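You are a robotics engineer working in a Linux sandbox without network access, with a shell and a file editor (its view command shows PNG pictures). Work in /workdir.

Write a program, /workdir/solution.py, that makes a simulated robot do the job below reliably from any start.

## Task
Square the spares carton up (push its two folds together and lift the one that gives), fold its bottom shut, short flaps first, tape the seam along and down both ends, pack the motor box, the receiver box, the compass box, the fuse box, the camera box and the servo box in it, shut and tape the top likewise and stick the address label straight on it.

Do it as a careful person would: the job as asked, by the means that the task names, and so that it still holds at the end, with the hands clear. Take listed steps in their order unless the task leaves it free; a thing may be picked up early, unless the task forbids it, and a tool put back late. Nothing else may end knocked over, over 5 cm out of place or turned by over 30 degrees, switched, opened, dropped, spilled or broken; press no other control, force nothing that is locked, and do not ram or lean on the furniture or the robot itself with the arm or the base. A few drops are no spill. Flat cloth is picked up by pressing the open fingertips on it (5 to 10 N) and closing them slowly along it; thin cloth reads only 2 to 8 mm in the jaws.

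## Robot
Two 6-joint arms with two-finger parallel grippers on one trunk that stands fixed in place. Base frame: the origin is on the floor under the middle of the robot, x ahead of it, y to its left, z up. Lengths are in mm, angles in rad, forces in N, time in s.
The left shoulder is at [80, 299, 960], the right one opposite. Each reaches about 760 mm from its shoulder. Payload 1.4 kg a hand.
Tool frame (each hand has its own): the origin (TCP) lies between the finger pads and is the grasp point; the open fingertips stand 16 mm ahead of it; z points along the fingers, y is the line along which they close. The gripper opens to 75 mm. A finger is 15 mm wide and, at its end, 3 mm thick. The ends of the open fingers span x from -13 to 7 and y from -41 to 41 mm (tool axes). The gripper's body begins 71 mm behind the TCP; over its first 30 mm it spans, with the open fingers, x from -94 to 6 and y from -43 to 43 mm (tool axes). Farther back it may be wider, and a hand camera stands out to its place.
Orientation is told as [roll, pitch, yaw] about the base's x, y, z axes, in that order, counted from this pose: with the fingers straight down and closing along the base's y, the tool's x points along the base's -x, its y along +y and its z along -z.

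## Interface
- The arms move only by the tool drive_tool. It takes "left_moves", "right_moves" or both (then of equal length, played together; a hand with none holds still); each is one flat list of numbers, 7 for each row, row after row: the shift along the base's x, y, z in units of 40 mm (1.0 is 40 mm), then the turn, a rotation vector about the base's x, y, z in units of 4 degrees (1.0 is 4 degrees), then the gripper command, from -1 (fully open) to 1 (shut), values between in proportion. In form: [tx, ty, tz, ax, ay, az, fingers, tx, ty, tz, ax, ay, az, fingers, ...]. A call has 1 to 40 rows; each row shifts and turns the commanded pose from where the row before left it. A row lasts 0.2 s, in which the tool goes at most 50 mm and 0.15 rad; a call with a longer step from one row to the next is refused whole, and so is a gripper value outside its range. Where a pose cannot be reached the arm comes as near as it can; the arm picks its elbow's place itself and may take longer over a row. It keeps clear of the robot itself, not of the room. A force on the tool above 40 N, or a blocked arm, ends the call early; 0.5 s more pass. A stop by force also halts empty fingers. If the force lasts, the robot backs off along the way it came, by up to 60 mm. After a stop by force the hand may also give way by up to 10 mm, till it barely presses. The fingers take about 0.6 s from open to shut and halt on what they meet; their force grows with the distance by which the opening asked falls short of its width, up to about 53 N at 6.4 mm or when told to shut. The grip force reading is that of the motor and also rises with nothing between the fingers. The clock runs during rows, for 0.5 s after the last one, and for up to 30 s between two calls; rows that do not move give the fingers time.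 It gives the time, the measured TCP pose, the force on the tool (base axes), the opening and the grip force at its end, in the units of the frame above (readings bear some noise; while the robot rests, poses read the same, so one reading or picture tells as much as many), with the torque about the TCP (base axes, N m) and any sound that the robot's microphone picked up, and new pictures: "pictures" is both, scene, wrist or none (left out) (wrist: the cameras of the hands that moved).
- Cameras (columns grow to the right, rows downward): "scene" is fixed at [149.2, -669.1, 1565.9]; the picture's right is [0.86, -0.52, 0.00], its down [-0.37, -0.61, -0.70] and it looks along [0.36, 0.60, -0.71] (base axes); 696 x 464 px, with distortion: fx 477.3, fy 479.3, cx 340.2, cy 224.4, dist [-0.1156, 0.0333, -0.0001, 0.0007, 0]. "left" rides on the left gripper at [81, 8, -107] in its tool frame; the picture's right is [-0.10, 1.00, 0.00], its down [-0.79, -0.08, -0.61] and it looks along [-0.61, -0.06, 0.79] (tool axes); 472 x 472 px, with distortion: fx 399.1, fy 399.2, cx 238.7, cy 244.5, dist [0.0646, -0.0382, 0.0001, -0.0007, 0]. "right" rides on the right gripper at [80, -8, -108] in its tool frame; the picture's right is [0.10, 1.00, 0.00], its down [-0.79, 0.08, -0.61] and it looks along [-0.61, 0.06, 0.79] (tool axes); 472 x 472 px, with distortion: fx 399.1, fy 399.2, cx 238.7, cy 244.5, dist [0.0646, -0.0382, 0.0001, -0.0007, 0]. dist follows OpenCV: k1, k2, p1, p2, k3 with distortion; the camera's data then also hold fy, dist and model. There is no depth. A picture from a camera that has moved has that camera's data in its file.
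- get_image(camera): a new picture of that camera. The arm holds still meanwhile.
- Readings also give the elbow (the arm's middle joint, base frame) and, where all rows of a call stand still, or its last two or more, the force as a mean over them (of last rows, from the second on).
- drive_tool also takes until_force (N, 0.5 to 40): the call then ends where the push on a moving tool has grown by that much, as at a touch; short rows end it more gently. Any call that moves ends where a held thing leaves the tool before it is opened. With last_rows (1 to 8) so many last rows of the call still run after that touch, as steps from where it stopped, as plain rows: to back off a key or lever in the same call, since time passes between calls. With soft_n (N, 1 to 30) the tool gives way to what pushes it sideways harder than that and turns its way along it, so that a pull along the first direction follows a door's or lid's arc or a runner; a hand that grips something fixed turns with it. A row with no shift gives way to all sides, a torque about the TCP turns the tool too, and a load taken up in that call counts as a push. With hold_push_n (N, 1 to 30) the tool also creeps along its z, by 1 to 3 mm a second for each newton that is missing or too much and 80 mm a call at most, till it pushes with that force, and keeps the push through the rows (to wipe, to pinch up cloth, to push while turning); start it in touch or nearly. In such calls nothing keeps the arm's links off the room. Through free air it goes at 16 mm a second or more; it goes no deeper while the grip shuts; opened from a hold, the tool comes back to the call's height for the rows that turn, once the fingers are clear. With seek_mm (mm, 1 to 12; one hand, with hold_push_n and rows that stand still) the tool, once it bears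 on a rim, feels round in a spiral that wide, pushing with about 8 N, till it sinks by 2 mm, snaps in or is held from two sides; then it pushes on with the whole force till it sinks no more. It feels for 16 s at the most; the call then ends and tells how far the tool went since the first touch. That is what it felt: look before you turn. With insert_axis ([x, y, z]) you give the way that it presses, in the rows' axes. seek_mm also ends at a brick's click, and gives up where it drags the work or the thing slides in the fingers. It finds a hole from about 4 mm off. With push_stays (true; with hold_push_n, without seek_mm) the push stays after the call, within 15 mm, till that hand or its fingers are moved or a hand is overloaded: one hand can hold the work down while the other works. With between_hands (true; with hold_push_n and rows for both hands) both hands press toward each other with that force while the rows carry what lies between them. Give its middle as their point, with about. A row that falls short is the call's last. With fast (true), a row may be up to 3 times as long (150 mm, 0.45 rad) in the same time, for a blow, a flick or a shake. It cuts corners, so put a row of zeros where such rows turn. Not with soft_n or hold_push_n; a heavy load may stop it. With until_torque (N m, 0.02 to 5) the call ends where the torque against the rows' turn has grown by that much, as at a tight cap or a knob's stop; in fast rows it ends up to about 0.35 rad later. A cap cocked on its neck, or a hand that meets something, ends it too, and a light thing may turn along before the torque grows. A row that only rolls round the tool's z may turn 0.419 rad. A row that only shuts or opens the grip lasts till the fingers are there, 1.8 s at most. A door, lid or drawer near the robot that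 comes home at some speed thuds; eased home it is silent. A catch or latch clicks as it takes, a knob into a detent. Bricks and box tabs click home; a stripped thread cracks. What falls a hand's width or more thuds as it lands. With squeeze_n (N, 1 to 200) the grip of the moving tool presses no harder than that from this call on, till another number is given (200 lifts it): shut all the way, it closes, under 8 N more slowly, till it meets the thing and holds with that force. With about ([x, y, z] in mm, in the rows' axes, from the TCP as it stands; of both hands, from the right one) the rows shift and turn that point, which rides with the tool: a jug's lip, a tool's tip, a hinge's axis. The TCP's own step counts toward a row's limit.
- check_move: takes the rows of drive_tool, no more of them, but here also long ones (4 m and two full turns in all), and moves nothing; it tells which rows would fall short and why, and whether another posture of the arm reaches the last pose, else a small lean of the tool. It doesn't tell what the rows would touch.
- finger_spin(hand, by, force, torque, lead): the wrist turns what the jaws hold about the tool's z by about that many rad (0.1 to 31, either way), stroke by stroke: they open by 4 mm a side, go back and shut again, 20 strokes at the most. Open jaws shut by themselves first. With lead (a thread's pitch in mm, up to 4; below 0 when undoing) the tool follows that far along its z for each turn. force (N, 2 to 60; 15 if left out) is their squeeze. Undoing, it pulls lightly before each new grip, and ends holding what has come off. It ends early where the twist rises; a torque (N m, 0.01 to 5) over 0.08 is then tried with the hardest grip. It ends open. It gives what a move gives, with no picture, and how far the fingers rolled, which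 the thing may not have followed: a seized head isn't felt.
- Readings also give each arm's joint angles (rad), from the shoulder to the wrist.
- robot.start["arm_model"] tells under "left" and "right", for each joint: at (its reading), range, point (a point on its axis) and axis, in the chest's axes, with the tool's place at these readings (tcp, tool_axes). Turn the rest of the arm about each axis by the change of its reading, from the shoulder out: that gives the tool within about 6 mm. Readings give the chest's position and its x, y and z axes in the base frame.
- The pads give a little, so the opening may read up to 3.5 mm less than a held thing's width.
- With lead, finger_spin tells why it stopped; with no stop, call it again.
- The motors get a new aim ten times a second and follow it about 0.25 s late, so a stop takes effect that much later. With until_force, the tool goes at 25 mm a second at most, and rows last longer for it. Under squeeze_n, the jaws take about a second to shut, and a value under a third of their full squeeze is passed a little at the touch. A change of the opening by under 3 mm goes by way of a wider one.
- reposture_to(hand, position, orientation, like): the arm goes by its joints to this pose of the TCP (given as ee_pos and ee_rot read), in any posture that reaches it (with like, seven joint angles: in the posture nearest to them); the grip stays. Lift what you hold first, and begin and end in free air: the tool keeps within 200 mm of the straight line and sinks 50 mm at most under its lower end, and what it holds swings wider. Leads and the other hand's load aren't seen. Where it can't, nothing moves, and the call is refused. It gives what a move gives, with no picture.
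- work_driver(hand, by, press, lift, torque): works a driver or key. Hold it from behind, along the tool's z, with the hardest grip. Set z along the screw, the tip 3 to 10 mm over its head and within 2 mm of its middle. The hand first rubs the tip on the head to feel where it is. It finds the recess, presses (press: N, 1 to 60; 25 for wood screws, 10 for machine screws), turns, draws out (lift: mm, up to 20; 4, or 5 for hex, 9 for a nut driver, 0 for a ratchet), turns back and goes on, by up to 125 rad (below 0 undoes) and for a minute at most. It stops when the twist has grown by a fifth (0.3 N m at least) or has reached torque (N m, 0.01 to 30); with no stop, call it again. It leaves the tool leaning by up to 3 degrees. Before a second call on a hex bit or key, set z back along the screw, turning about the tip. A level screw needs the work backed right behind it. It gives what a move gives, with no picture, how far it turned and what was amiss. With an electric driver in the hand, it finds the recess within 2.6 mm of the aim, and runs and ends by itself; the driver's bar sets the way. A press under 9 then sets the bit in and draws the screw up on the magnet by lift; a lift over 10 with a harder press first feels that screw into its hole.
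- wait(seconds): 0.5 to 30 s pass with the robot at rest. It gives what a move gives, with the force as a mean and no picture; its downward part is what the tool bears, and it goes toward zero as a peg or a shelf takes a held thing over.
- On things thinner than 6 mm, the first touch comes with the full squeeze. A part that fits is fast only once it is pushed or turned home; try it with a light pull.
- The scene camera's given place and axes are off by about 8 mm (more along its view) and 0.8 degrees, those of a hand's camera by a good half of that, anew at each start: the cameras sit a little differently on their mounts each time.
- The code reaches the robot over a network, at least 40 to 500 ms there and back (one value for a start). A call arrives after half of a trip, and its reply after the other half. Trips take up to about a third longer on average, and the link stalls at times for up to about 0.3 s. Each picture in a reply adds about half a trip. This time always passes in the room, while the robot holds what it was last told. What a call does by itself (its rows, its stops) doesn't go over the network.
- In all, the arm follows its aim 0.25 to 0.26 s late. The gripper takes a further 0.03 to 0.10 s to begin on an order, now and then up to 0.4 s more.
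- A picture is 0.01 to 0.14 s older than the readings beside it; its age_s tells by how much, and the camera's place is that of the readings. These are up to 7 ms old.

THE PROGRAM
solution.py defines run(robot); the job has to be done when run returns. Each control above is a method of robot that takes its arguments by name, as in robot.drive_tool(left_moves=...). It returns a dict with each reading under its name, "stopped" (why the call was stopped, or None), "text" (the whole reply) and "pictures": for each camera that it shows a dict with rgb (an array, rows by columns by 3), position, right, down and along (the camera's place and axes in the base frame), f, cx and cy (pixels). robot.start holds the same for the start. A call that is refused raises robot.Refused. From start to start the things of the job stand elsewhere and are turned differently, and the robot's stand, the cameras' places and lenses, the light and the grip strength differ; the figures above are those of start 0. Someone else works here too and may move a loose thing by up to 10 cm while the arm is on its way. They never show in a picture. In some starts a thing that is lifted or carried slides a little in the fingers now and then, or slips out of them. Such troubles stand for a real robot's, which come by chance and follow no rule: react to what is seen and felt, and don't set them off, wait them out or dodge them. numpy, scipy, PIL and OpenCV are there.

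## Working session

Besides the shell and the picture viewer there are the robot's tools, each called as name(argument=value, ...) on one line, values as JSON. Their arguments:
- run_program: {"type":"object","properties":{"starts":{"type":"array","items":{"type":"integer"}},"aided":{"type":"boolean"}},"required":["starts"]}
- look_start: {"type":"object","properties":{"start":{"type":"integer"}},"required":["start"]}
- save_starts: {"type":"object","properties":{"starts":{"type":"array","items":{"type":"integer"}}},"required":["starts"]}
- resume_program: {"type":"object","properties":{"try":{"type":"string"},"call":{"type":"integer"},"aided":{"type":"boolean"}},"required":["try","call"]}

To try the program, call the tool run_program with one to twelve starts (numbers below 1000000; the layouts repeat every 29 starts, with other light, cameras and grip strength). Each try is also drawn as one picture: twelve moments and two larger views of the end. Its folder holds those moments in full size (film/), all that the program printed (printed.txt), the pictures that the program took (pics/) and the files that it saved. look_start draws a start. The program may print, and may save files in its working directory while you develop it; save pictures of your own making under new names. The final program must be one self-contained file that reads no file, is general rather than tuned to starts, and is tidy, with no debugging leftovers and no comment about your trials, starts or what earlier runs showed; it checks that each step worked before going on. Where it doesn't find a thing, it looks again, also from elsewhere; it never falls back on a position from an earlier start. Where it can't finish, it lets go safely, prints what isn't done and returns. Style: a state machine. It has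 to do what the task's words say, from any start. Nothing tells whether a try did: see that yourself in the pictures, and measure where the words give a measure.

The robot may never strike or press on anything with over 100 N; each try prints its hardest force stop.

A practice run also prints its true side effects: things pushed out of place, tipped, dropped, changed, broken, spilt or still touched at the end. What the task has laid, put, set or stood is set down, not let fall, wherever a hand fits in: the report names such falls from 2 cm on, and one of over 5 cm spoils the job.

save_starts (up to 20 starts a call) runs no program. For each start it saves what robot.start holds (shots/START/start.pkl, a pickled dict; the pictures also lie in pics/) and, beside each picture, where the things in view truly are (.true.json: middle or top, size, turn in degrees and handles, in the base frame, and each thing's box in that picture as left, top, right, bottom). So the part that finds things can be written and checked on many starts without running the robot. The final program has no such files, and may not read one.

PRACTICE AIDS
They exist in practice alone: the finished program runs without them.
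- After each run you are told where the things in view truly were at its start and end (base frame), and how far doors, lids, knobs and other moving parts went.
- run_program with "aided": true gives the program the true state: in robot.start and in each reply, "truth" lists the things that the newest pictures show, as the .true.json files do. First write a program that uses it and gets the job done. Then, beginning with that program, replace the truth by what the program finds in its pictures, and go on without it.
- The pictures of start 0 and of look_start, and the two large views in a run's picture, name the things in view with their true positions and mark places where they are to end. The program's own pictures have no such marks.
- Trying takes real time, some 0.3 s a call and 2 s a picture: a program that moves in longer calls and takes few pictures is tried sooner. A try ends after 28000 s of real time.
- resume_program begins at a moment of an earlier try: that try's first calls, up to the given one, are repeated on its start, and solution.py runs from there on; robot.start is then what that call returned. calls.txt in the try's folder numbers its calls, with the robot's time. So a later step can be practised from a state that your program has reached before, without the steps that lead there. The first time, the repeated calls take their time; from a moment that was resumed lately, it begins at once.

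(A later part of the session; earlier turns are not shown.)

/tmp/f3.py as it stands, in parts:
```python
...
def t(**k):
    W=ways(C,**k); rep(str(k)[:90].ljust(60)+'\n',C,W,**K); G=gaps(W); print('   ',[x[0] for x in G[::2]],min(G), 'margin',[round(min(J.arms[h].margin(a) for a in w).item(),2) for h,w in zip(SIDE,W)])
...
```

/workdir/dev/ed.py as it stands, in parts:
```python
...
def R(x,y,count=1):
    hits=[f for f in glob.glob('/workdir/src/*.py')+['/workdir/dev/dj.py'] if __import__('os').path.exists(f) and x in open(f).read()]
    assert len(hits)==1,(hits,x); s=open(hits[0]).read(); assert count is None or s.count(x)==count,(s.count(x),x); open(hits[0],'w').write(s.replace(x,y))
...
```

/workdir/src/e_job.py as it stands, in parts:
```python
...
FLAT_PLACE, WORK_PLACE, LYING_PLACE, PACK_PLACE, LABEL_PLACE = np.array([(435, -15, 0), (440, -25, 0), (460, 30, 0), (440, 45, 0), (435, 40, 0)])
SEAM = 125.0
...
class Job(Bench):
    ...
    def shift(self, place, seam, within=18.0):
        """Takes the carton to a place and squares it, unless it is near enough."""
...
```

```bash
cd /workdir && cat src/d_bench.py
```

```text
from c_sight import *  # build: skip


# ---------------------------------------------------------------- finding, taking and setting down

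SURVEY = [(210, 470, 940, -20, 50, -60), (200, 440, 910, -50, 50, -30), (490, 250, 1020, -70, 60, 40), (430, 70, 940, 0, 80, 20),
          (280, 100, 880, -50, 60, -30), (340, 200, 910, 50, 50, 30), (220, 510, 970, -40, 70, -20)]
ON_TABLE = vec(30, 30, 0, 0, 0, 20)
SQUEEZE = {'left': 16, 'right': 200}
CARRY_HEIGHT = {'left': 45, 'right': 130}
FLAT_HEIGHT, FLAT_SHEAR = TABLE + 6.1, 2.2
HAUNTS = [(Thing('sheet', vec(720, 30, TABLE), np.eye(3)), (160, 280), 15),
          (Carton('carton', vec(450, 80, FLAT_HEIGHT), turn(-Z * np.pi / 2), FLAT_SHEAR), (250, 250), 180),
          (Thing('gun', vec(600, -330, TABLE + 29), np.eye(3)), (220, 220), 50),
          (Thing('feeder', vec(500, -450, TABLE + 75), np.eye(3)), (250, 200), 50),
          *((Thing(name, vec(490, 290, TABLE), np.eye(3)), (300, 330), 180) for name in BOXES)]


def mirrored(side, x, y, z, course, dip, roll):
    """An open hand's aim, given as for the left hand."""
    return Aim.at(vec(x, y * SIDE[side], z), pointing(course * SIDE[side], dip, roll * SIDE[side]), 75)


def doubt_of(thing):
    """How far a thing on the table may be from a guess, in each of its ways to vary."""
    if thing.name != 'carton':
        vertical = abs(thing.axes[2]) > 0.7
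        return np.r_[30 * ~vertical, 20.0 * vertical]
    if thing.shear < 5:
        return np.r_[ON_TABLE, [0.3] * 9]
    if thing.lying:
        return np.r_[ON_TABLE, 15, [2] * 8]
    return np.r_[30, 0.5, 30, 0, 20, 0, 8, [2] * 4, np.where(thing.flaps[4:] > 75, 3, 12)]


@dataclass
class Hold:
    """A thing in a hand: how it lay before, and how it is gripped."""
    lay: Thing
    grip: Grip


class Bench(Mover):
    """Keeps track of where the things are, looks for them and moves them about."""

    def __init__(self, robot):
        super().__init__(robot)
        self.sight = Sight()
        self.things = {'unknown': Thing('unknown', TABLE * Z, np.eye(3))}
        self.held = {}
        self.guesses = []
        self.casts = {camera: [] for camera in DOUBTS}
        self.surveyed = [View(camera, picture, self.arms, self.casts[camera]) for camera, picture in robot.start['pictures'].items()]

    def obstacles(self, *but):
        return [*TRUNK, *(b for name, thing in self.things.items() if name not in but for b in thing.blocks)]

    def overhangs(self):
        """The room under the carton's upper flaps, out of which a hand cannot rise."""
        carton = self.things['carton']
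        return [replace(b, middle=b.middle - drop * Z) for b in carton.blocks[8:] for drop in (35, 70) if not carton.lying]

    def rest(self, *sides):
        self.travel(**{side: mirrored(side, 290, 400, 990, -15, 62, 0) for side in sides if side not in self.held})

    def view(self, camera):
        view = View(camera, self.robot.get_image(camera=camera)['pictures'][camera], self.arms, self.casts[camera])
        view.settle(self.sight.errors)
        return view

    def gaze(self, side, target, distance, dips=(35, 65), afresh=False):
        """A picture from the nearest pose (or, afresh, from any) in which a hand's camera has the target in free view."""
        arm, blocks = self.arms[side], self.obstacles()
        point = MOUNTS[side][0] + distance * swing(Z, -X, 23)
        aims = [Aim.at(target, pointing(bearing(target - arm.chain.foot) + course, dip, roll) @ about(1, rad(23)), 75, point=point)
                for course, dip, roll in self.random.uniform((-90, dips[0], -90), (90, dips[1], 90), (700, 3))]
        eyes = np.array([aim.place + aim.axes @ MOUNTS[side][0] for aim in aims])
        hidden = sum(b.hides(target, eyes) for thing in self.things.values() if norm(thing.middle - target) > 60 for b in thing.blocks)
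        effort = self.random.uniform(0, 5, len(aims)) if afresh else self.effort(side, aims)
        self.travel(**{side: aims[np.argmax(np.minimum(self.slack(side, aims, blocks), 25) - 20 * (hidden > 0) - effort)]})
        return self.view(side)

    def effort(self, side, aims):
        """Roughly the seconds that it takes to get to each aim."""
        arm = self.arms[side]
        q = arm.chain.posture(np.array([aim.place for aim in aims]), np.array([aim.axes for aim in aims]))[0]
        return 1.5 * norm(q - arm.joints, axis=1)

    def look_round(self, askew):
        """Takes pictures of the whole table with both hands."""
        self.travel(right=mirrored('right', *SURVEY[-1]))
        for side in SIDE:
            for pose in SURVEY:
                self.travel(**{side: self.arms[side].eased(mirrored(side, *pose + vec(0, 0, 0, askew, 0, 0)))})
                self.surveyed.append(self.view(side))
        self.surveyed.append(self.view('scene'))

    def search(self, views, reaches):
        """Looks for every thing all over its part of the table; gives those that show well."""
        found = {}
        for thing, span, degrees in HAUNTS:
            shun = [b for other in found.values() for b in other.blocks]
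            for askew in (0, 25, -25):
                guess = self.sight.seek(thing, views, span, degrees, shun)
                if thing.name == 'sheet':
                    support = max(self.sight.showing(guess, view) for view in views)
                else:
                    finding, = self.sight.fit(views, [(guess.slid(guess.middle, askew), doubt_of(guess))], found.values(), reaches)
                    guess, support = finding.thing, finding.support
                if support > 0.5:
                    found[thing.name] = guess
                    break
        return found

    def take_stock(self):
        """Finds the things in the survey's pictures, and from them the errors of the arms and the cameras."""
        views, sight = self.surveyed, Sight()
        self.sight = sight
        by_camera = {camera: [view for view in views if view.camera == camera] for camera in DOUBTS}
        for side in SIDE:
            sight.find_tips(side, by_camera[side])
        for view in views:
            view.settle(sight.errors)
        known = [thing for thing in self.search(by_camera['scene'], (5, 3, 3)).values() if thing.name != 'sheet']
        if not known:
            raise Trouble('nothing shows in the scene camera')
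        for side in SIDE:
            sight.align(side, by_camera[side], known)
        sight.fit(views, [(thing, doubt_of(thing)) for thing in known], reaches=(16, 12, 8, 5), calibrate=True)
        found = self.search(views, (16, 12, 8, 5, 3))
        missing = [thing.name for thing, *_ in HAUNTS if thing.name not in found]
        if missing:
            raise Trouble('not found: ' + ', '.join(missing))
        carton = found['carton']
        found['carton'] = max([carton, carton.slid(carton.place, 180)], key=lambda guess: slit_contrast(guess, views))
        findings = sight.fit(views, [(thing, doubt_of(thing)) for thing in found.values()], reaches=(8, 5, 3, 3), calibrate=True)
        self.things, self.surveyed = {finding.thing.name: finding.thing for finding in findings}, []
        for side, arm in self.arms.items():
            arm.chain = true_chain(side, sight.errors[side])
            arm.aim = arm.aim_of(arm.wanted, arm.aim.opening)

    def locate(self, views, guesses, spans=(0, 40, 130), enough=0.7):
        """The best fit to the views at or near one of the guesses at a thing, or None; it is kept as the thing's place."""
        others = [thing for name, thing in self.things.items() if name != guesses[0].name]

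        def fitted(start, *reaches):
            return self.sight.fit(views, [(start, doubt_of(start))], others, (*reaches, 8, 5, 3, 3))[0]

        for span in spans:
            best = max(fitted(self.sight.seek(guess, views, (span, span), span / 2) if span else guess, 24, 16, 12) for guess in guesses)
            for x, y, degrees in self.random.normal(size=(6, 3)) * (4, 4, 1.5):
                if 0.5 < best.support < 0.96:
                    best = max(best, fitted(best.thing.slid(best.thing.middle + (x, y, 0), degrees)))
            if best.support > enough and best.count > 12 and best.doubt[:3].max() < 4:
                self.things[best.thing.name] = best.thing
                return best.thing

    def find(self, side, name, views=()):
        """Looks for a thing in the given pictures, and then from other places."""
        known = self.things[name]
        found = views and self.locate(views, [known], (0, 40))
        views = []
        for distance, dips in [(280, (35, 65)), (240, (35, 65)), (330, (60, 85)), (380, (35, 65))]:
            if not found:
                views = [self.gaze(side, known.middle, distance, dips, afresh=bool(views)), *views[:1]]
                found = self.locate([*views, self.view('scene')], known.lies(), (180, 300) if name in BOXES else (0, 130, 250))
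        if not found:
            raise Trouble(f'the {name} is not to be seen')
        return found

    def expect(self, carton, *others):
        """Notes how the carton should come out of a step, and how else it might."""
        self.things['carton'], self.guesses = carton, [carton, *others]

    def find_carton(self):
        """Measures the carton with all three cameras, unless nothing has happened to it since it was last measured."""
        views = []
        for enough, spans in [(0.86, (0, 40)), (0.75, (0, 40, 130)), (0.7, (0, 40, 130, 250))]:
            if self.guesses:
                views = [*views[-3:], *(self.gaze(side, self.guesses[0].place, 340, afresh=bool(views)) for side in SIDE), self.view('scene')]
                if self.locate(views, self.guesses, spans, enough):
                    self.guesses = []
        if self.guesses:
            raise Trouble('the carton does not look as it should')
        return self.things['carton']

    def carton_stays(self):
        """Whether the cameras, from where they are, still see the carton in its place; if not, its new place is kept."""
        known = self.things['carton']
        seen = self.locate([self.view(camera) for camera in DOUBTS], [known], enough=0.62)
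        if not seen:
            raise Trouble('the carton does not look as it should')
        if norm((seen.place - known.place)[:2]) < 6 and abs(seen.seam - known.seam) < 2.5:
            self.things['carton'] = known
        return self.things['carton'] is known

    def above(self, side, aim, height):
        return self.arms[side].eased(aim.backed(20).shifted(height * Z))

    def best_grip(self, side, thing, grips):
        """Of grips with their drawbacks, the best one: the room that it has, the thing named to suit it, and the grip."""
        options = [(like, grip, drawback) for like in thing.likes() for grip, drawback in grips]
        aims = [grip.on(like, 75) for like, grip, _ in options]
        slack = self.slack(side, aims, self.obstacles(thing.name) + self.overhangs())
        best = np.argmax(2 * np.minimum(slack, 7) + np.minimum(slack, 18) / 2 - self.effort(side, aims) - [option[2] for option in options])
        return slack[best], *options[best][:2]

    def pick(self, side, name, grips):
        """Goes over a thing, makes sure that it still lies there, grips it and lifts it."""
        arm = self.arms[side]
        for _ in range(4):
            slack, thing, grip = self.best_grip(side, self.things[name], grips)
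            if slack < 1:
                raise Trouble(f'no room to grip the {name}')
            self.travel(**{side: self.above(side, grip.on(thing, 75), 45)})
            self.things[name] = thing
            seen = self.find(side, name, [self.view(side)])
            aim = grip.on(seen, 75)
            over = self.above(side, aim, 45)
            if norm(over.place - arm.aim.place) < 15 and norm(turn_of(over.axes @ arm.aim.axes.T)) < 0.25:
                break
        else:
            raise Trouble(f'the {name} does not stay in its place')
        self.move(speed=90, rest=1, **{side: [self.above(side, aim, 25), aim.toward(over, 0.2), aim.gently()]})
        self.fingers(side, 0, 3, SQUEEZE[side])
        if abs(arm.width - grip.width) > 6:
            self.fingers(side, min(arm.width + 14, 75))
            self.move(**{side: over.opened(arm.aim.opening)})
            raise Trouble(f'the {name} is not squarely in the jaws')
        self.held[side], arm.load = Hold(self.things.pop(name), grip.squared()), grip.squared().load(name)
        self.move(speed=70, **{side: [arm.eased(arm.aim.shifted(20 * Z), 4), self.above(side, arm.aim, CARRY_HEIGHT[side])]})
        self.regard_hold(side)

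    def holds(self, side):
        return abs(self.arms[side].width - self.held[side].grip.width) < 8

    def play(self, rows, **options):
        super().play(rows, **options)
        for side, hold in self.held.items():
            if not self.holds(side):
                raise Trouble(f'the {hold.lay.name} has slipped out of the jaws')

    def regard_hold(self, side, *cameras):
        """Measures how the held thing sits in the jaws; it may have slid or pivoted. Further cameras take their bearings from the carton."""
        arm, hold = self.arms[side], self.held[side]
        views, across = [self.view(camera) for camera in (side, 'scene', *cameras)], abs(hold.grip.axes[:, 1])
        doubt, findings = np.r_[8 - (7 - arm.load.weight) * across, 0.7 + 4 * across], []
        marks = {'carton': (self.things['carton'], np.zeros(15))} if cameras else {}
        others = [thing for name, thing in self.things.items() if name not in marks]
        for pivots in [(0, 6, -6), (16, -16), (30, -30, 50, -50)]:
            for pivot in pivots:
                guess = replace(hold.grip, axes=hold.grip.axes @ about(1, rad(pivot))).thing(hold.lay.name, arm.now())
                finding = self.sight.fit(views, [(guess, doubt), *marks.values()], others, (28, 18, 12, 8, 5, 3, 3))[0]
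                grip = Grip.of(finding.thing, arm.now(), hold.grip.width)
                findings.append((finding.support - min(norm(turn_of(grip.axes @ hold.grip.axes.T)), 0.2) * 0.8, grip))
            worth, grip = max(findings, key=lambda pair: pair[0])
            if worth > 0.75:
                break
        if worth > 0.62:
            hold.grip, arm.load = grip, grip.load(hold.lay.name)
        return hold.grip

    def put(self, side, goal):
        """Sets the held thing down in the given pose and takes the hand off it."""
        arm = self.arms[side]
        self.travel(**{side: self.above(side, self.held[side].grip.on(goal), CARRY_HEIGHT[side])})
        aim = self.regard_hold(side).on(goal)
        self.move(speed=70, **{side: [arm.eased(aim.shifted(10 * Z)), arm.eased(aim.shifted(-2 * Z), margin=0.01).gently()]})
        self.things[goal.name] = goal
        self.release(side, 75)
        self.move(**{side: self.above(side, arm.aim, 45)})

    def release(self, side, opening):
        arm = self.arms[side]
        arm.load = Load()
        del self.held[side]
        with suppress(Trouble):
            self.move(rest=1, **{side: arm.aim})
        self.fingers(side, opening, 3)
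```

```bash
cd /workdir && cat dev/ed.py && cat dev/sim.py && cat dev/sm && cat dev/lq
```

```text
import glob
def R(x,y,count=1):
    hits=[f for f in glob.glob('/workdir/src/*.py')+['/workdir/dev/dj.py'] if __import__('os').path.exists(f) and x in open(f).read()]
    assert len(hits)==1,(hits,x); s=open(hits[0]).read(); assert count is None or s.count(x)==count,(s.count(x),x); open(hits[0],'w').write(s.replace(x,y))
def D(name,new):
    """replace a whole def (method or function) by name"""
    import re
    hits=[(f,m) for f in glob.glob('/workdir/src/*.py') for m in re.finditer(r'^( *)def '+name+r'\(',open(f).read(),re.M)]
    assert len(hits)==1,(name,hits); f,m=hits[0]; s=open(f).read(); n=len(m.group(1))
    e=re.compile(r'\n+(?= {0,%d}\S)|\n*\Z'%n).search(s,m.end()); new=new.strip('\n')
    open(f,'w').write(s[:m.start()]+new+(s[e.start():] if new else s[e.end():]))
"""kinematic dry run over layouts: python3 dev/sim.py 0 1 2 | all"""
import sys; sys.path.insert(0,'/workdir/dev')
from dj import *
from multiprocessing import Pool
LAY=pickle.load(open('/workdir/dev/layouts.pkl','rb'))
for s_,p in {6:(402,-271),16:(452,-371)}.items(): g=LAY[1]['gun']; LAY[s_]['gun']=g.slid(p,0)
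LAY[24]["feeder"]=LAY[24]["feeder"].slid((590,-420),0)
import e_job; e_job.print=lambda *a:0
NEAR=15
class Fake:
    class Refused(Exception): pass
    def __init__(s,n): s.start=dict(pickle.load(open(f'/workdir/shots/{n}/start.pkl','rb')),pictures={})
class Sim(Job):
    def __init__(s,n): super().__init__(Fake(n)); s.lay=LAY[n]; s.t=0; s.out=[]; s.state=''; s.pics=0; s.trav=False
    def view(s,c): s.pics+=1
    def take_stock(s):
        s.things=dict(s.lay)
        for h,a in s.arms.items(): a.chain=true_chain(h,s.random.normal(size=17)*DOUBTS[h]); a.aim=a.aim_of(a.wanted,75)
        s.sight.showing=lambda *a:1; s.sight.fit=lambda v,w,*a,**k:[Finding(w[0][0],99,1,np.zeros(6))]
    def locate(s,v,g,*a,**k): s.things[g[0].name]=g[0]; return g[0]
    def send(s,**a):
        s.t+=.9+.2*max(len(v) for k,v in a.items() if 'moves' in k)/7; s.heard+=['rip' if 'sticks' in [f.name for f in traceback.extract_stack()] else 'snap']*(s.state=='tape_seam')
        for h,arm in s.arms.items(): arm.joints=arm.posture(arm.aim); arm.width=max(arm.aim.opening,s.wide.get(h,0))
        return dict(stopped=None,text='')
    wide={}
    def best_grip(s,side,*a): r=super().best_grip(side,*a); s.wide={**s.wide,side:r[2].width}; return r
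    def travel(s,**g):
        s.trav=True; t=time.time()
        try: super().travel(**g)
        except Trouble as e: s.out+=[f'    goal {h} {I(a.spot)} q{I(np.degrees(s.arms[h].posture(a)))} m{s.arms[h].margin(a):.2f} {s.worst(h,[a])} {s.worst(h,[s.arms[h].aim])}' for h,a in g.items() if a is not s.arms[h].aim][:1]; raise
        finally: s.trav=False
        if time.time()-t>5: s.out.append(f'  slow plan {s.state} {time.time()-t:.0f}s')
    def worst(s,h,A,*but):
        g=s.gaps(h,np.array([s.arms[h].posture(a) for a in A]),A[0].opening,s.obstacles(*but),False)[0]; g[:,11:21]+=12; g[:,21:33]+=6; i,j=np.unravel_index(g.argmin(),g.shape); return round(g[i,j]),[n for n,k in PARTS if j<k][0],int(i)
    def play(s,rows,**o):
        for h in rows[0]:
            m=[s.arms[h].margin(r[h]) for r in rows]; i=int(np.argmin(m)); ln=[f.lineno for f in traceback.extract_stack() if 'e_job' in f.filename][-1]
            if m[i]<0: s.out.append(f'  {s.state}:{ln} {h} limit {m[i]:.2f} row {i}/{len(rows)} {I(rows[i][h].spot)} q{I(np.degrees(s.arms[h].motors(rows[i][h])[0]))}')
            if not s.trav and len(rows[0])==1:
                w=s.worst(h,[r[h] for r in rows],*([] if s.state in('pack','tape_seam','stick_label','peel_label') else ['carton']),*(['gun',*BOXES] if rows[0][h].opening==0 and len(rows) in (2,4) else []))
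                if w[0]<-14*(s.state=='fold_short_flaps'): s.out.append(f'  {s.state}:{ln} {h} gap {w}/{len(rows)}')
            if not s.trav and len(rows[0])==2:
                for k,t in s.things.items():
                    if k!='carton':
                        a=s.arms[h]; P,r=a.chain.balls(np.array([a.posture(x[h]) for x in rows]),rows[0][h].opening,a.load.balls); g=np.min([b.distance(P) for b in t.blocks],0)-r; i,j=np.unravel_index(g.argmin(),g.shape)
                        if g.min()<NEAR: s.out.append(f'  {s.state}:{ln} {h} {k} {g.min():.0f} {[n for n,k in PARTS if j-1<k][0]} {i}/{len(rows)}')
        if not s.trav:
            g=s.between(rows)
            if g[0]<10: s.out.append(f'  {s.state}:{ln} arms {g}/{len(rows)}')
        super().play(rows,**o)
    def carry(s,way,outcomes):
        for k,t in s.things.items():
            if k!='carton':
                g=[min(b.distance(c.corners()).min() for b in t.blocks for c in pose.blocks) for pose,_ in way]
                if min(g)<NEAR: s.out.append(f'  {s.state} carton-{k} {I(g)}')
        super().carry(way,outcomes)
    def between(s,rows):
        (A,ra),(B,rb)=[a.nominal.balls(np.array([a.motors(r.get(h,a.aim))[0] for r in rows]),rows[0].get(h,a.aim).opening) for h,a in s.arms.items()]
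        g=norm(A[:,:,None]-B[:,None],axis=-1)-ra[:,None]-rb; k,i,j=np.unravel_index(g.argmin(),g.shape); nm=lambda j:[n for n,k in PARTS if j-1<k][0]
        return round(g.min()),nm(i),nm(j),int(k)
    def enter(s,state):
        s.state=state; s.visits[state,s.end]+=1
        if s.visits[state,s.end]>25: raise Trouble('loop')
        return getattr(s,state)()
    def recover(s,state): s.out.append(f'  !! {state}: {sys.exc_info()[1]}')
def one(n):
    j=Sim(n%29); j.random=np.random.default_rng(n); t=time.time()
    try: j.run()
    except Trouble as e: j.out.append(f'  !! {j.state}: {e}')
    return '\n'.join([f"{n}: t={j.t:.0f} cpu={time.time()-t:.0f} pics={j.pics} clear={j.visits['clear_boxes','bottom']-1} pack={j.visits['pack','top']} skew={j.label_skew}",*j.out])
if __name__=='__main__':
    with Pool(2) as p:
        for r in p.imap(one,range(29) if sys.argv[1]=='all' else map(int,sys.argv[1:])): builtins.print(r,flush=True)
#!/bin/bash
# summary of runs
for d in $(ls -d /workdir/runs/${1}*); do echo -n "--- $(basename $d): "; grep -E "^==|TROUBLE|NONE|thud|Error|crack" $d/log.txt | sed -E 's/^== //; s/ t=.*//; s/^  (#[0-9]+).*heard:/\1 heard/; s/ \(the readings.*//; s/; the commanded.*//; s/a move ended early: //' | cut -c1-110 | awk '{if($1==p&&NF==2)printf "%s",$2; else printf " %s",$0; p=$1} END{print ""}'; done
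#!/bin/bash
/workdir/dev/ll $1 $2 $3 ${4:-170} | sed -E 's/ (lb|rb|lt|rt)=-?[0-9]+//g; s/ !! heard://; s/ fl\[[^]]*\]//g'
```

```bash
cd /workdir && cat dev/fl.py && cat /tmp/f3.py && cat dev/lf.py
```

```text
"""quasi-static model of the long-flap fold"""
import sys; sys.path.insert(0,'/workdir/dev')
from sim import *
J=Sim(0)
def stiff(arm,aim):
    q=arm.motors(aim)[0]*0+arm.posture(aim); T=np.array([arm.chain.torques(q,aim.point,f) for f in np.eye(3)]); return np.linalg.inv(T/STIFFNESS@T.T)
def ways(carton,lat=0,off=19,radius=(58,58),gain=(1,1),lead=0,outward=(0,0),side_force=(0,0),tabs=None,n=19,starts=(0,0)):
    top,seam,far=carton.lid(); W=[]
    for k,(side,wall) in enumerate({'left':'front','right':'back'}.items()):
        w=[]
        for a0 in np.linspace(starts[k],90,n):
            angle=a0+SIDE[side]*lead/2*np.interp(a0,(0,25,65,90),(0,1,1,0))
            course,dip,roll=table_of(angle,(0,90),(tabs or {'left':[(-34,25,-48),(0,52,-23)],'right':[(111,27,-68),(112,41,-78)]})[side])
            press=np.interp(angle,(0,15,30,50,70,90),(0,6,8.5,7.2,6.8,9))*gain[k]
            aim=flap_aim(carton,wall,angle,pointing(carton.seam-180+course,dip,roll),press,radius[k],np.broadcast_to(off,2)[k]*SIDE[side]*seam)
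            tm=(top-aim.spot)*(1,1,0)*(aim.force@far)/((top-aim.spot)@far)+aim.force*Z
            l=lat(angle) if callable(lat) else lat
            f=aim.force+(tm-aim.force)*np.broadcast_to(l,2)[k]+outward[k]*press*swing(Z,-SIDE[side]*far,angle)*np.interp(angle,(70,90),(1,0))+side_force[k]*press*cos(rad(angle))*seam
            w.append(J.arms[side].eased(aim.pushing(f),20))
        W.append(w)
    return W
def run(carton,W,N=300,muf=.6,mut=.3,scale=(.8,1.3),seed=0,weight=1.3,it=60,starts=(0,0)):
    g=np.random.default_rng(seed); top,seam,far=carton.lid(); B=np.array([seam,far,Z])
    sc=g.uniform(*scale,N)[:,None]*(1+.04*g.normal(size=(N,2))); bias=g.normal(size=(N,2,3))*2.5
    c=np.zeros((N,3)); th=np.zeros((N,2))+rad(starts); sg=vec(1,-1)
    A=[[(B@(a.spot-top),B@a.force,B@stiff(J.arms[h],a)@B.T) for a in w] for h,w in zip(SIDE,W)]
    sr=np.zeros((N,2,2))
    for k in (0,1): p=A[k][0][0]; sr[:,k]=p[0],np.hypot(p[2],abs(p[1])-81.5); sr[:,k]+=bias[:,k][:,[0,2]]
    rmin=sr[...,1].copy(); rmax=rmin.copy(); fall=np.zeros(N,bool)
    for t in np.r_[np.linspace(0,len(W[0])-1.001,it*len(W[0])),[len(W[0])-1.001]*it]:
        i=int(t); u=t-i; net=np.zeros((N,3)); tq=np.zeros(N)
        S=np.c_[cos(c[:,2]),-sin(c[:,2]),np.zeros(N)]; Fr=np.c_[sin(c[:,2]),cos(c[:,2]),np.zeros(N)]
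        for k in (0,1):
            spot,f,K=[a*(1-u)+b*u for a,b in zip(A[k][i],A[k][i+1])]
            out=sg[k]*Fr; T=th[:,k,None]; er=Z*cos(T)-out*sin(T); face=out*cos(T)+Z*sin(T)
            rel=81.5*out+sr[:,k,:1]*S+sr[:,k,1:]*er+2*face
            F=f+(spot+bias[:,k]-rel-c*(1,1,0))@K; Fn=-(F*face).sum(1); Ft=np.c_[(F*S).sum(1),(F*er).sum(1)]
            m=norm(Ft,axis=1)+1e-9; lim=muf*np.maximum(Fn,0); sr[:,k]+=.8*Ft*(np.maximum(m-lim,0)/m)[:,None]; Ft*=np.minimum(1,lim/m)[:,None]; Fn=np.maximum(Fn,0)
            sr[:,k,1]=np.maximum(sr[:,k,1],0)
            F=-Fn[:,None]*face+Ft[:,:1]*S+Ft[:,1:]*er; d=np.degrees(th[:,k])
            M=np.interp(d,(-15,0,15,30,50,70,90,95),(-350,0,350,490,420,395,400,1000))
            if starts[k]>5: M=np.minimum(M,(d-starts[k])*11+120*np.maximum(d-90,0))
            th[:,k]+=(Fn*sr[:,k,1]-sc[:,k]*M)/9000
            net+=F; tq+=rel[:,1]*F[:,0]-rel[:,0]*F[:,1]
        w=np.c_[net[:,:2],tq/115]; m=norm(w,axis=1)+1e-9; c+=.5*w*(np.maximum(m-mut*np.maximum(weight-net[:,2],0),0)/m)[:,None]/(1,1,115)
        rmin=np.minimum(rmin,sr[...,1]); rmax=np.maximum(rmax,sr[...,1])
    ok=(np.degrees(th).min(1)>82)&(rmax.max(1)<77)
    return ok,np.degrees(c[:,2]),c[:,:2],sr,np.degrees(th),rmax,sc
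def rep(name,carton,W,**k):
    ok,yaw,c,sr,th,rmax,sc=run(carton,W,**k); o=ok if ok.any() else ~ok
    print(f'{name:34s} ok {ok.mean():.2f} Lbad {(th[:,0]<82).mean():.2f} Rbad {(th[:,1]<82).mean():.2f} off {(rmax.max(1)>77).mean():.2f} yaw {I(np.percentile(yaw[o],(5,50,95)))} c{I(c[o].mean(0))}+-{I(c[o].std(0))} L{I(sr[o,0].mean(0))} R{I(sr[o,1].mean(0))}')
C=standing(WORK_PLACE,135,0)
if __name__=='__main__':
    W0,W1=ways(C,0),ways(C,1)
    for h,w in zip(SIDE,W0): print(h,[I(a.point) for a in w[::3]]); print(np.array(C.lid()[1:]+(Z,))@stiff(J.arms[h],w[6])@np.array(C.lid()[1:]+(Z,)).T)
    for muf in (.3,.5,.8):
      for mut in (.3,.5):
        for sc in ((.8,1.1),(1.1,1.4)):
          for n,W in (('052',W0),('057',W1)): rep(f'{n} muf{muf} mut{mut} {sc}',C,W,muf=muf,mut=mut,scale=sc)
import sys; sys.path.insert(0,'/workdir/dev')
from fl import *
g=np.random.default_rng(5); N=500
K=dict(N=N,muf=g.uniform(.35,.7,N),mut=g.uniform(.18,.32,N),scale=(.8,1.45))
def gaps(W): return [J.between([dict(left=a,right=b)]) for a,b in zip(*W)]
def t(**k):
    W=ways(C,**k); rep(str(k)[:90].ljust(60)+'\n',C,W,**K); G=gaps(W); print('   ',[x[0] for x in G[::2]],min(G), 'margin',[round(min(J.arms[h].margin(a) for a in w).item(),2) for h,w in zip(SIDE,W)])
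if __name__=='__main__':
  t(lat=0);t(lat=1)
  for lat in (0,1):
    W=ways(C,lat,starts=(30,50)); W[1]=[W[1][-1].pushing(a.force*(-1,-1,0)-16*Z) for a in W[0]]; G=gaps(W); print('uneven',[x[0] for x in G],min(G))
  for off in (19,16,13):
    t(gain=(1.2,1.15),radius=(62,62),lat=(0,1.3),off=off)
  W=ways(C)
  for a in W[0][::3]: print(I(np.degrees(J.left.motors(a)[0])),I(np.degrees(J.left.posture(a))))
import sys,glob,re
for d in sorted(glob.glob(f'/workdir/runs/{sys.argv[1]}*')):
    o=[];last=None;st=''
    for l in open(d+'/log.txt'):
        if l.startswith('=='): st=l.split()[1]
        m=re.search(r'carton\[(\d+) (-?\d+) (\d+)\] D(\d+)',l)
        if m:
            c=list(map(int,m.groups()))
            if st=='fetch_gun': o.append(f"{'B' if c[2]>840 else 'T'}{last[3]}>{c[3]}({c[0]-last[0]},{c[1]-last[1]})")
            last=c
    print(d[-7:],*o)
```

```bash
cd /workdir && python3 dev/lf.py 052; echo; python3 dev/lf.py 057; python3 dev/lf.py 058; cat > /tmp/f4.py <<'E'
import sys; sys.path.insert(0,'/tmp')
from f3 import *
tabs={'left':[(-50,26,-50),(0,52,-23)],'right':[(111,27,-68),(112,41,-78)]}
for sf in (0,.35,.5,.65):
    t(gain=(1.22,1.22),radius=(62,62),off=18,side_force=(0,sf*1.22),tabs=tabs)
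E
python3 /tmp/f4.py | cut -c1-200
```

```text
start35 B134>146(2,10) B136>137(-2,-1) T133>134(2,1) T132>130(-4,3)
start37 B135>148(1,9) B136>137(-5,0) T133>133(0,0)
start38 B135>140(0,0) T132>138(-4,-7)
start41 B136>144(-3,-3) T133>137(0,4)
start42 B135>141(-1,-1) T132>136(0,-3)
start45 B136>140(5,3)
start46 B136>142(0,3) T133>138(-2,-3)
start47 B136>141(0,10) T132>135(-1,-2)
start49
start53 B136>139(1,4) T132>133(2,1)
start55 B133>147(-1,6) B137>136(2,3) B137>136(2,3) B136>137(2,3)
start56 B135>142(0,2) B134>134(1,2) T133>141(3,8)

start59 B135>140(-73,-86) B140>124(-54,-10) B124>124(-3,3)
start62 B136>137(-2,-2) T133>133(0,0)
start65
start69
start72 B135>139(-70,-86) B139>132(-16,2) B132>133(0,0) B136>137(-6,0) B138>138(1,2) B138>138(2,-3)
start73 B136>136(-2,2)
start77 B136>137(-3,-3) T132>132(1,1)
start79 B135>137(2,3) T133>133(2,1) T133>133(1,1)
start81 B135>136(-1,1) T133>133(1,0)
start83 B136>136(1,1) T131>132(-2,-3)
start84 B133>136(2,5) B137>136(5,2) B137>136(3,1) B136>136(3,1)
start86 B136>136(-6,-3)
start69
{'gain': (1.22, 1.22), 'radius': (62, 62), 'off': 18, 'side_force': (0, 0.0), 'tabs': {'le
 ok 0.98 Lbad 0.00 Rbad 0.02 off 0.00 yaw [2 6 18] c[0 -2]+-[2 3] L[18 62] R[-18 62]
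    [170, 118, 84, 66, 63, 64, 66, 72, 87, 91] (63, 'tip', 'tip', 0) margin [0.2, 0.19]
{'gain': (1.22, 1.22), 'radius': (62, 62), 'off': 18, 'side_force': (0, 0.427), 'tabs': {'
 ok 0.99 Lbad 0.00 Rbad 0.01 off 0.01 yaw [0 0 1] c[5 -1]+-[3 3] L[18 62] R[-18 62]
    [170, 116, 80, 59, 57, 58, 61, 68, 86, 91] (57, 'tip', 'tip', 0) margin [0.2, 0.19]
{'gain': (1.22, 1.22), 'radius': (62, 62), 'off': 18, 'side_force': (0, 0.61), 'tabs': {'l
 ok 0.99 Lbad 0.00 Rbad 0.00 off 0.01 yaw [-3 -1 0] c[8 -1]+-[3 3] L[18 62] R[-16 62]
    [170, 115, 78, 57, 55, 56, 60, 67, 85, 91] (55, 'tip', 'tip', 0) margin [0.2, 0.19]
{'gain': (1.22, 1.22), 'radius': (62, 62), 'off': 18, 'side_force': (0, 0.793), 'tabs': {'
 ok 0.99 Lbad 0.00 Rbad 0.00 off 0.01 yaw [-7 -4 -1] c[10 -1]+-[3 3] L[18 62] R[-13 62]
    [170, 115, 77, 56, 54, 55, 59, 66, 84, 91] (54, 'tip', 'tip', 0) margin [0.2, 0.19]
```

```bash
cd /workdir && python3 - <<'E'
import sys; sys.path.insert(0,'dev')
from ed import *
R("against_twist = 0.35 *","against_twist = 0.48 *")
R("self.shift(WORK_PLACE, SEAM + 9, 13)","self.shift(WORK_PLACE, SEAM + 8, 13)")
R("[(0, 15), (0.25, 15), (0.5, 15), (0.75, 15), (1, 15), (1, -2)]","[(0, 15), (0.25, 17), (0.5, 20), (0.75, 24), (1, 24), (1, -2)]")
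E
time python3 dev/sim.py 0 14 3 20
```

```text
0: t=952 cpu=36 pics=187 clear=3 pack=8 skew=-15
14: t=928 cpu=38 pics=182 clear=3 pack=7 skew=10
  square_carton:297 left camera 11 body 4/6
3: t=908 cpu=37 pics=177 clear=2 pack=7 skew=-10
20: t=926 cpu=35 pics=180 clear=0 pack=9 skew=0
real	1m13.449s
user	2m23.760s
sys	0m0.819s
```

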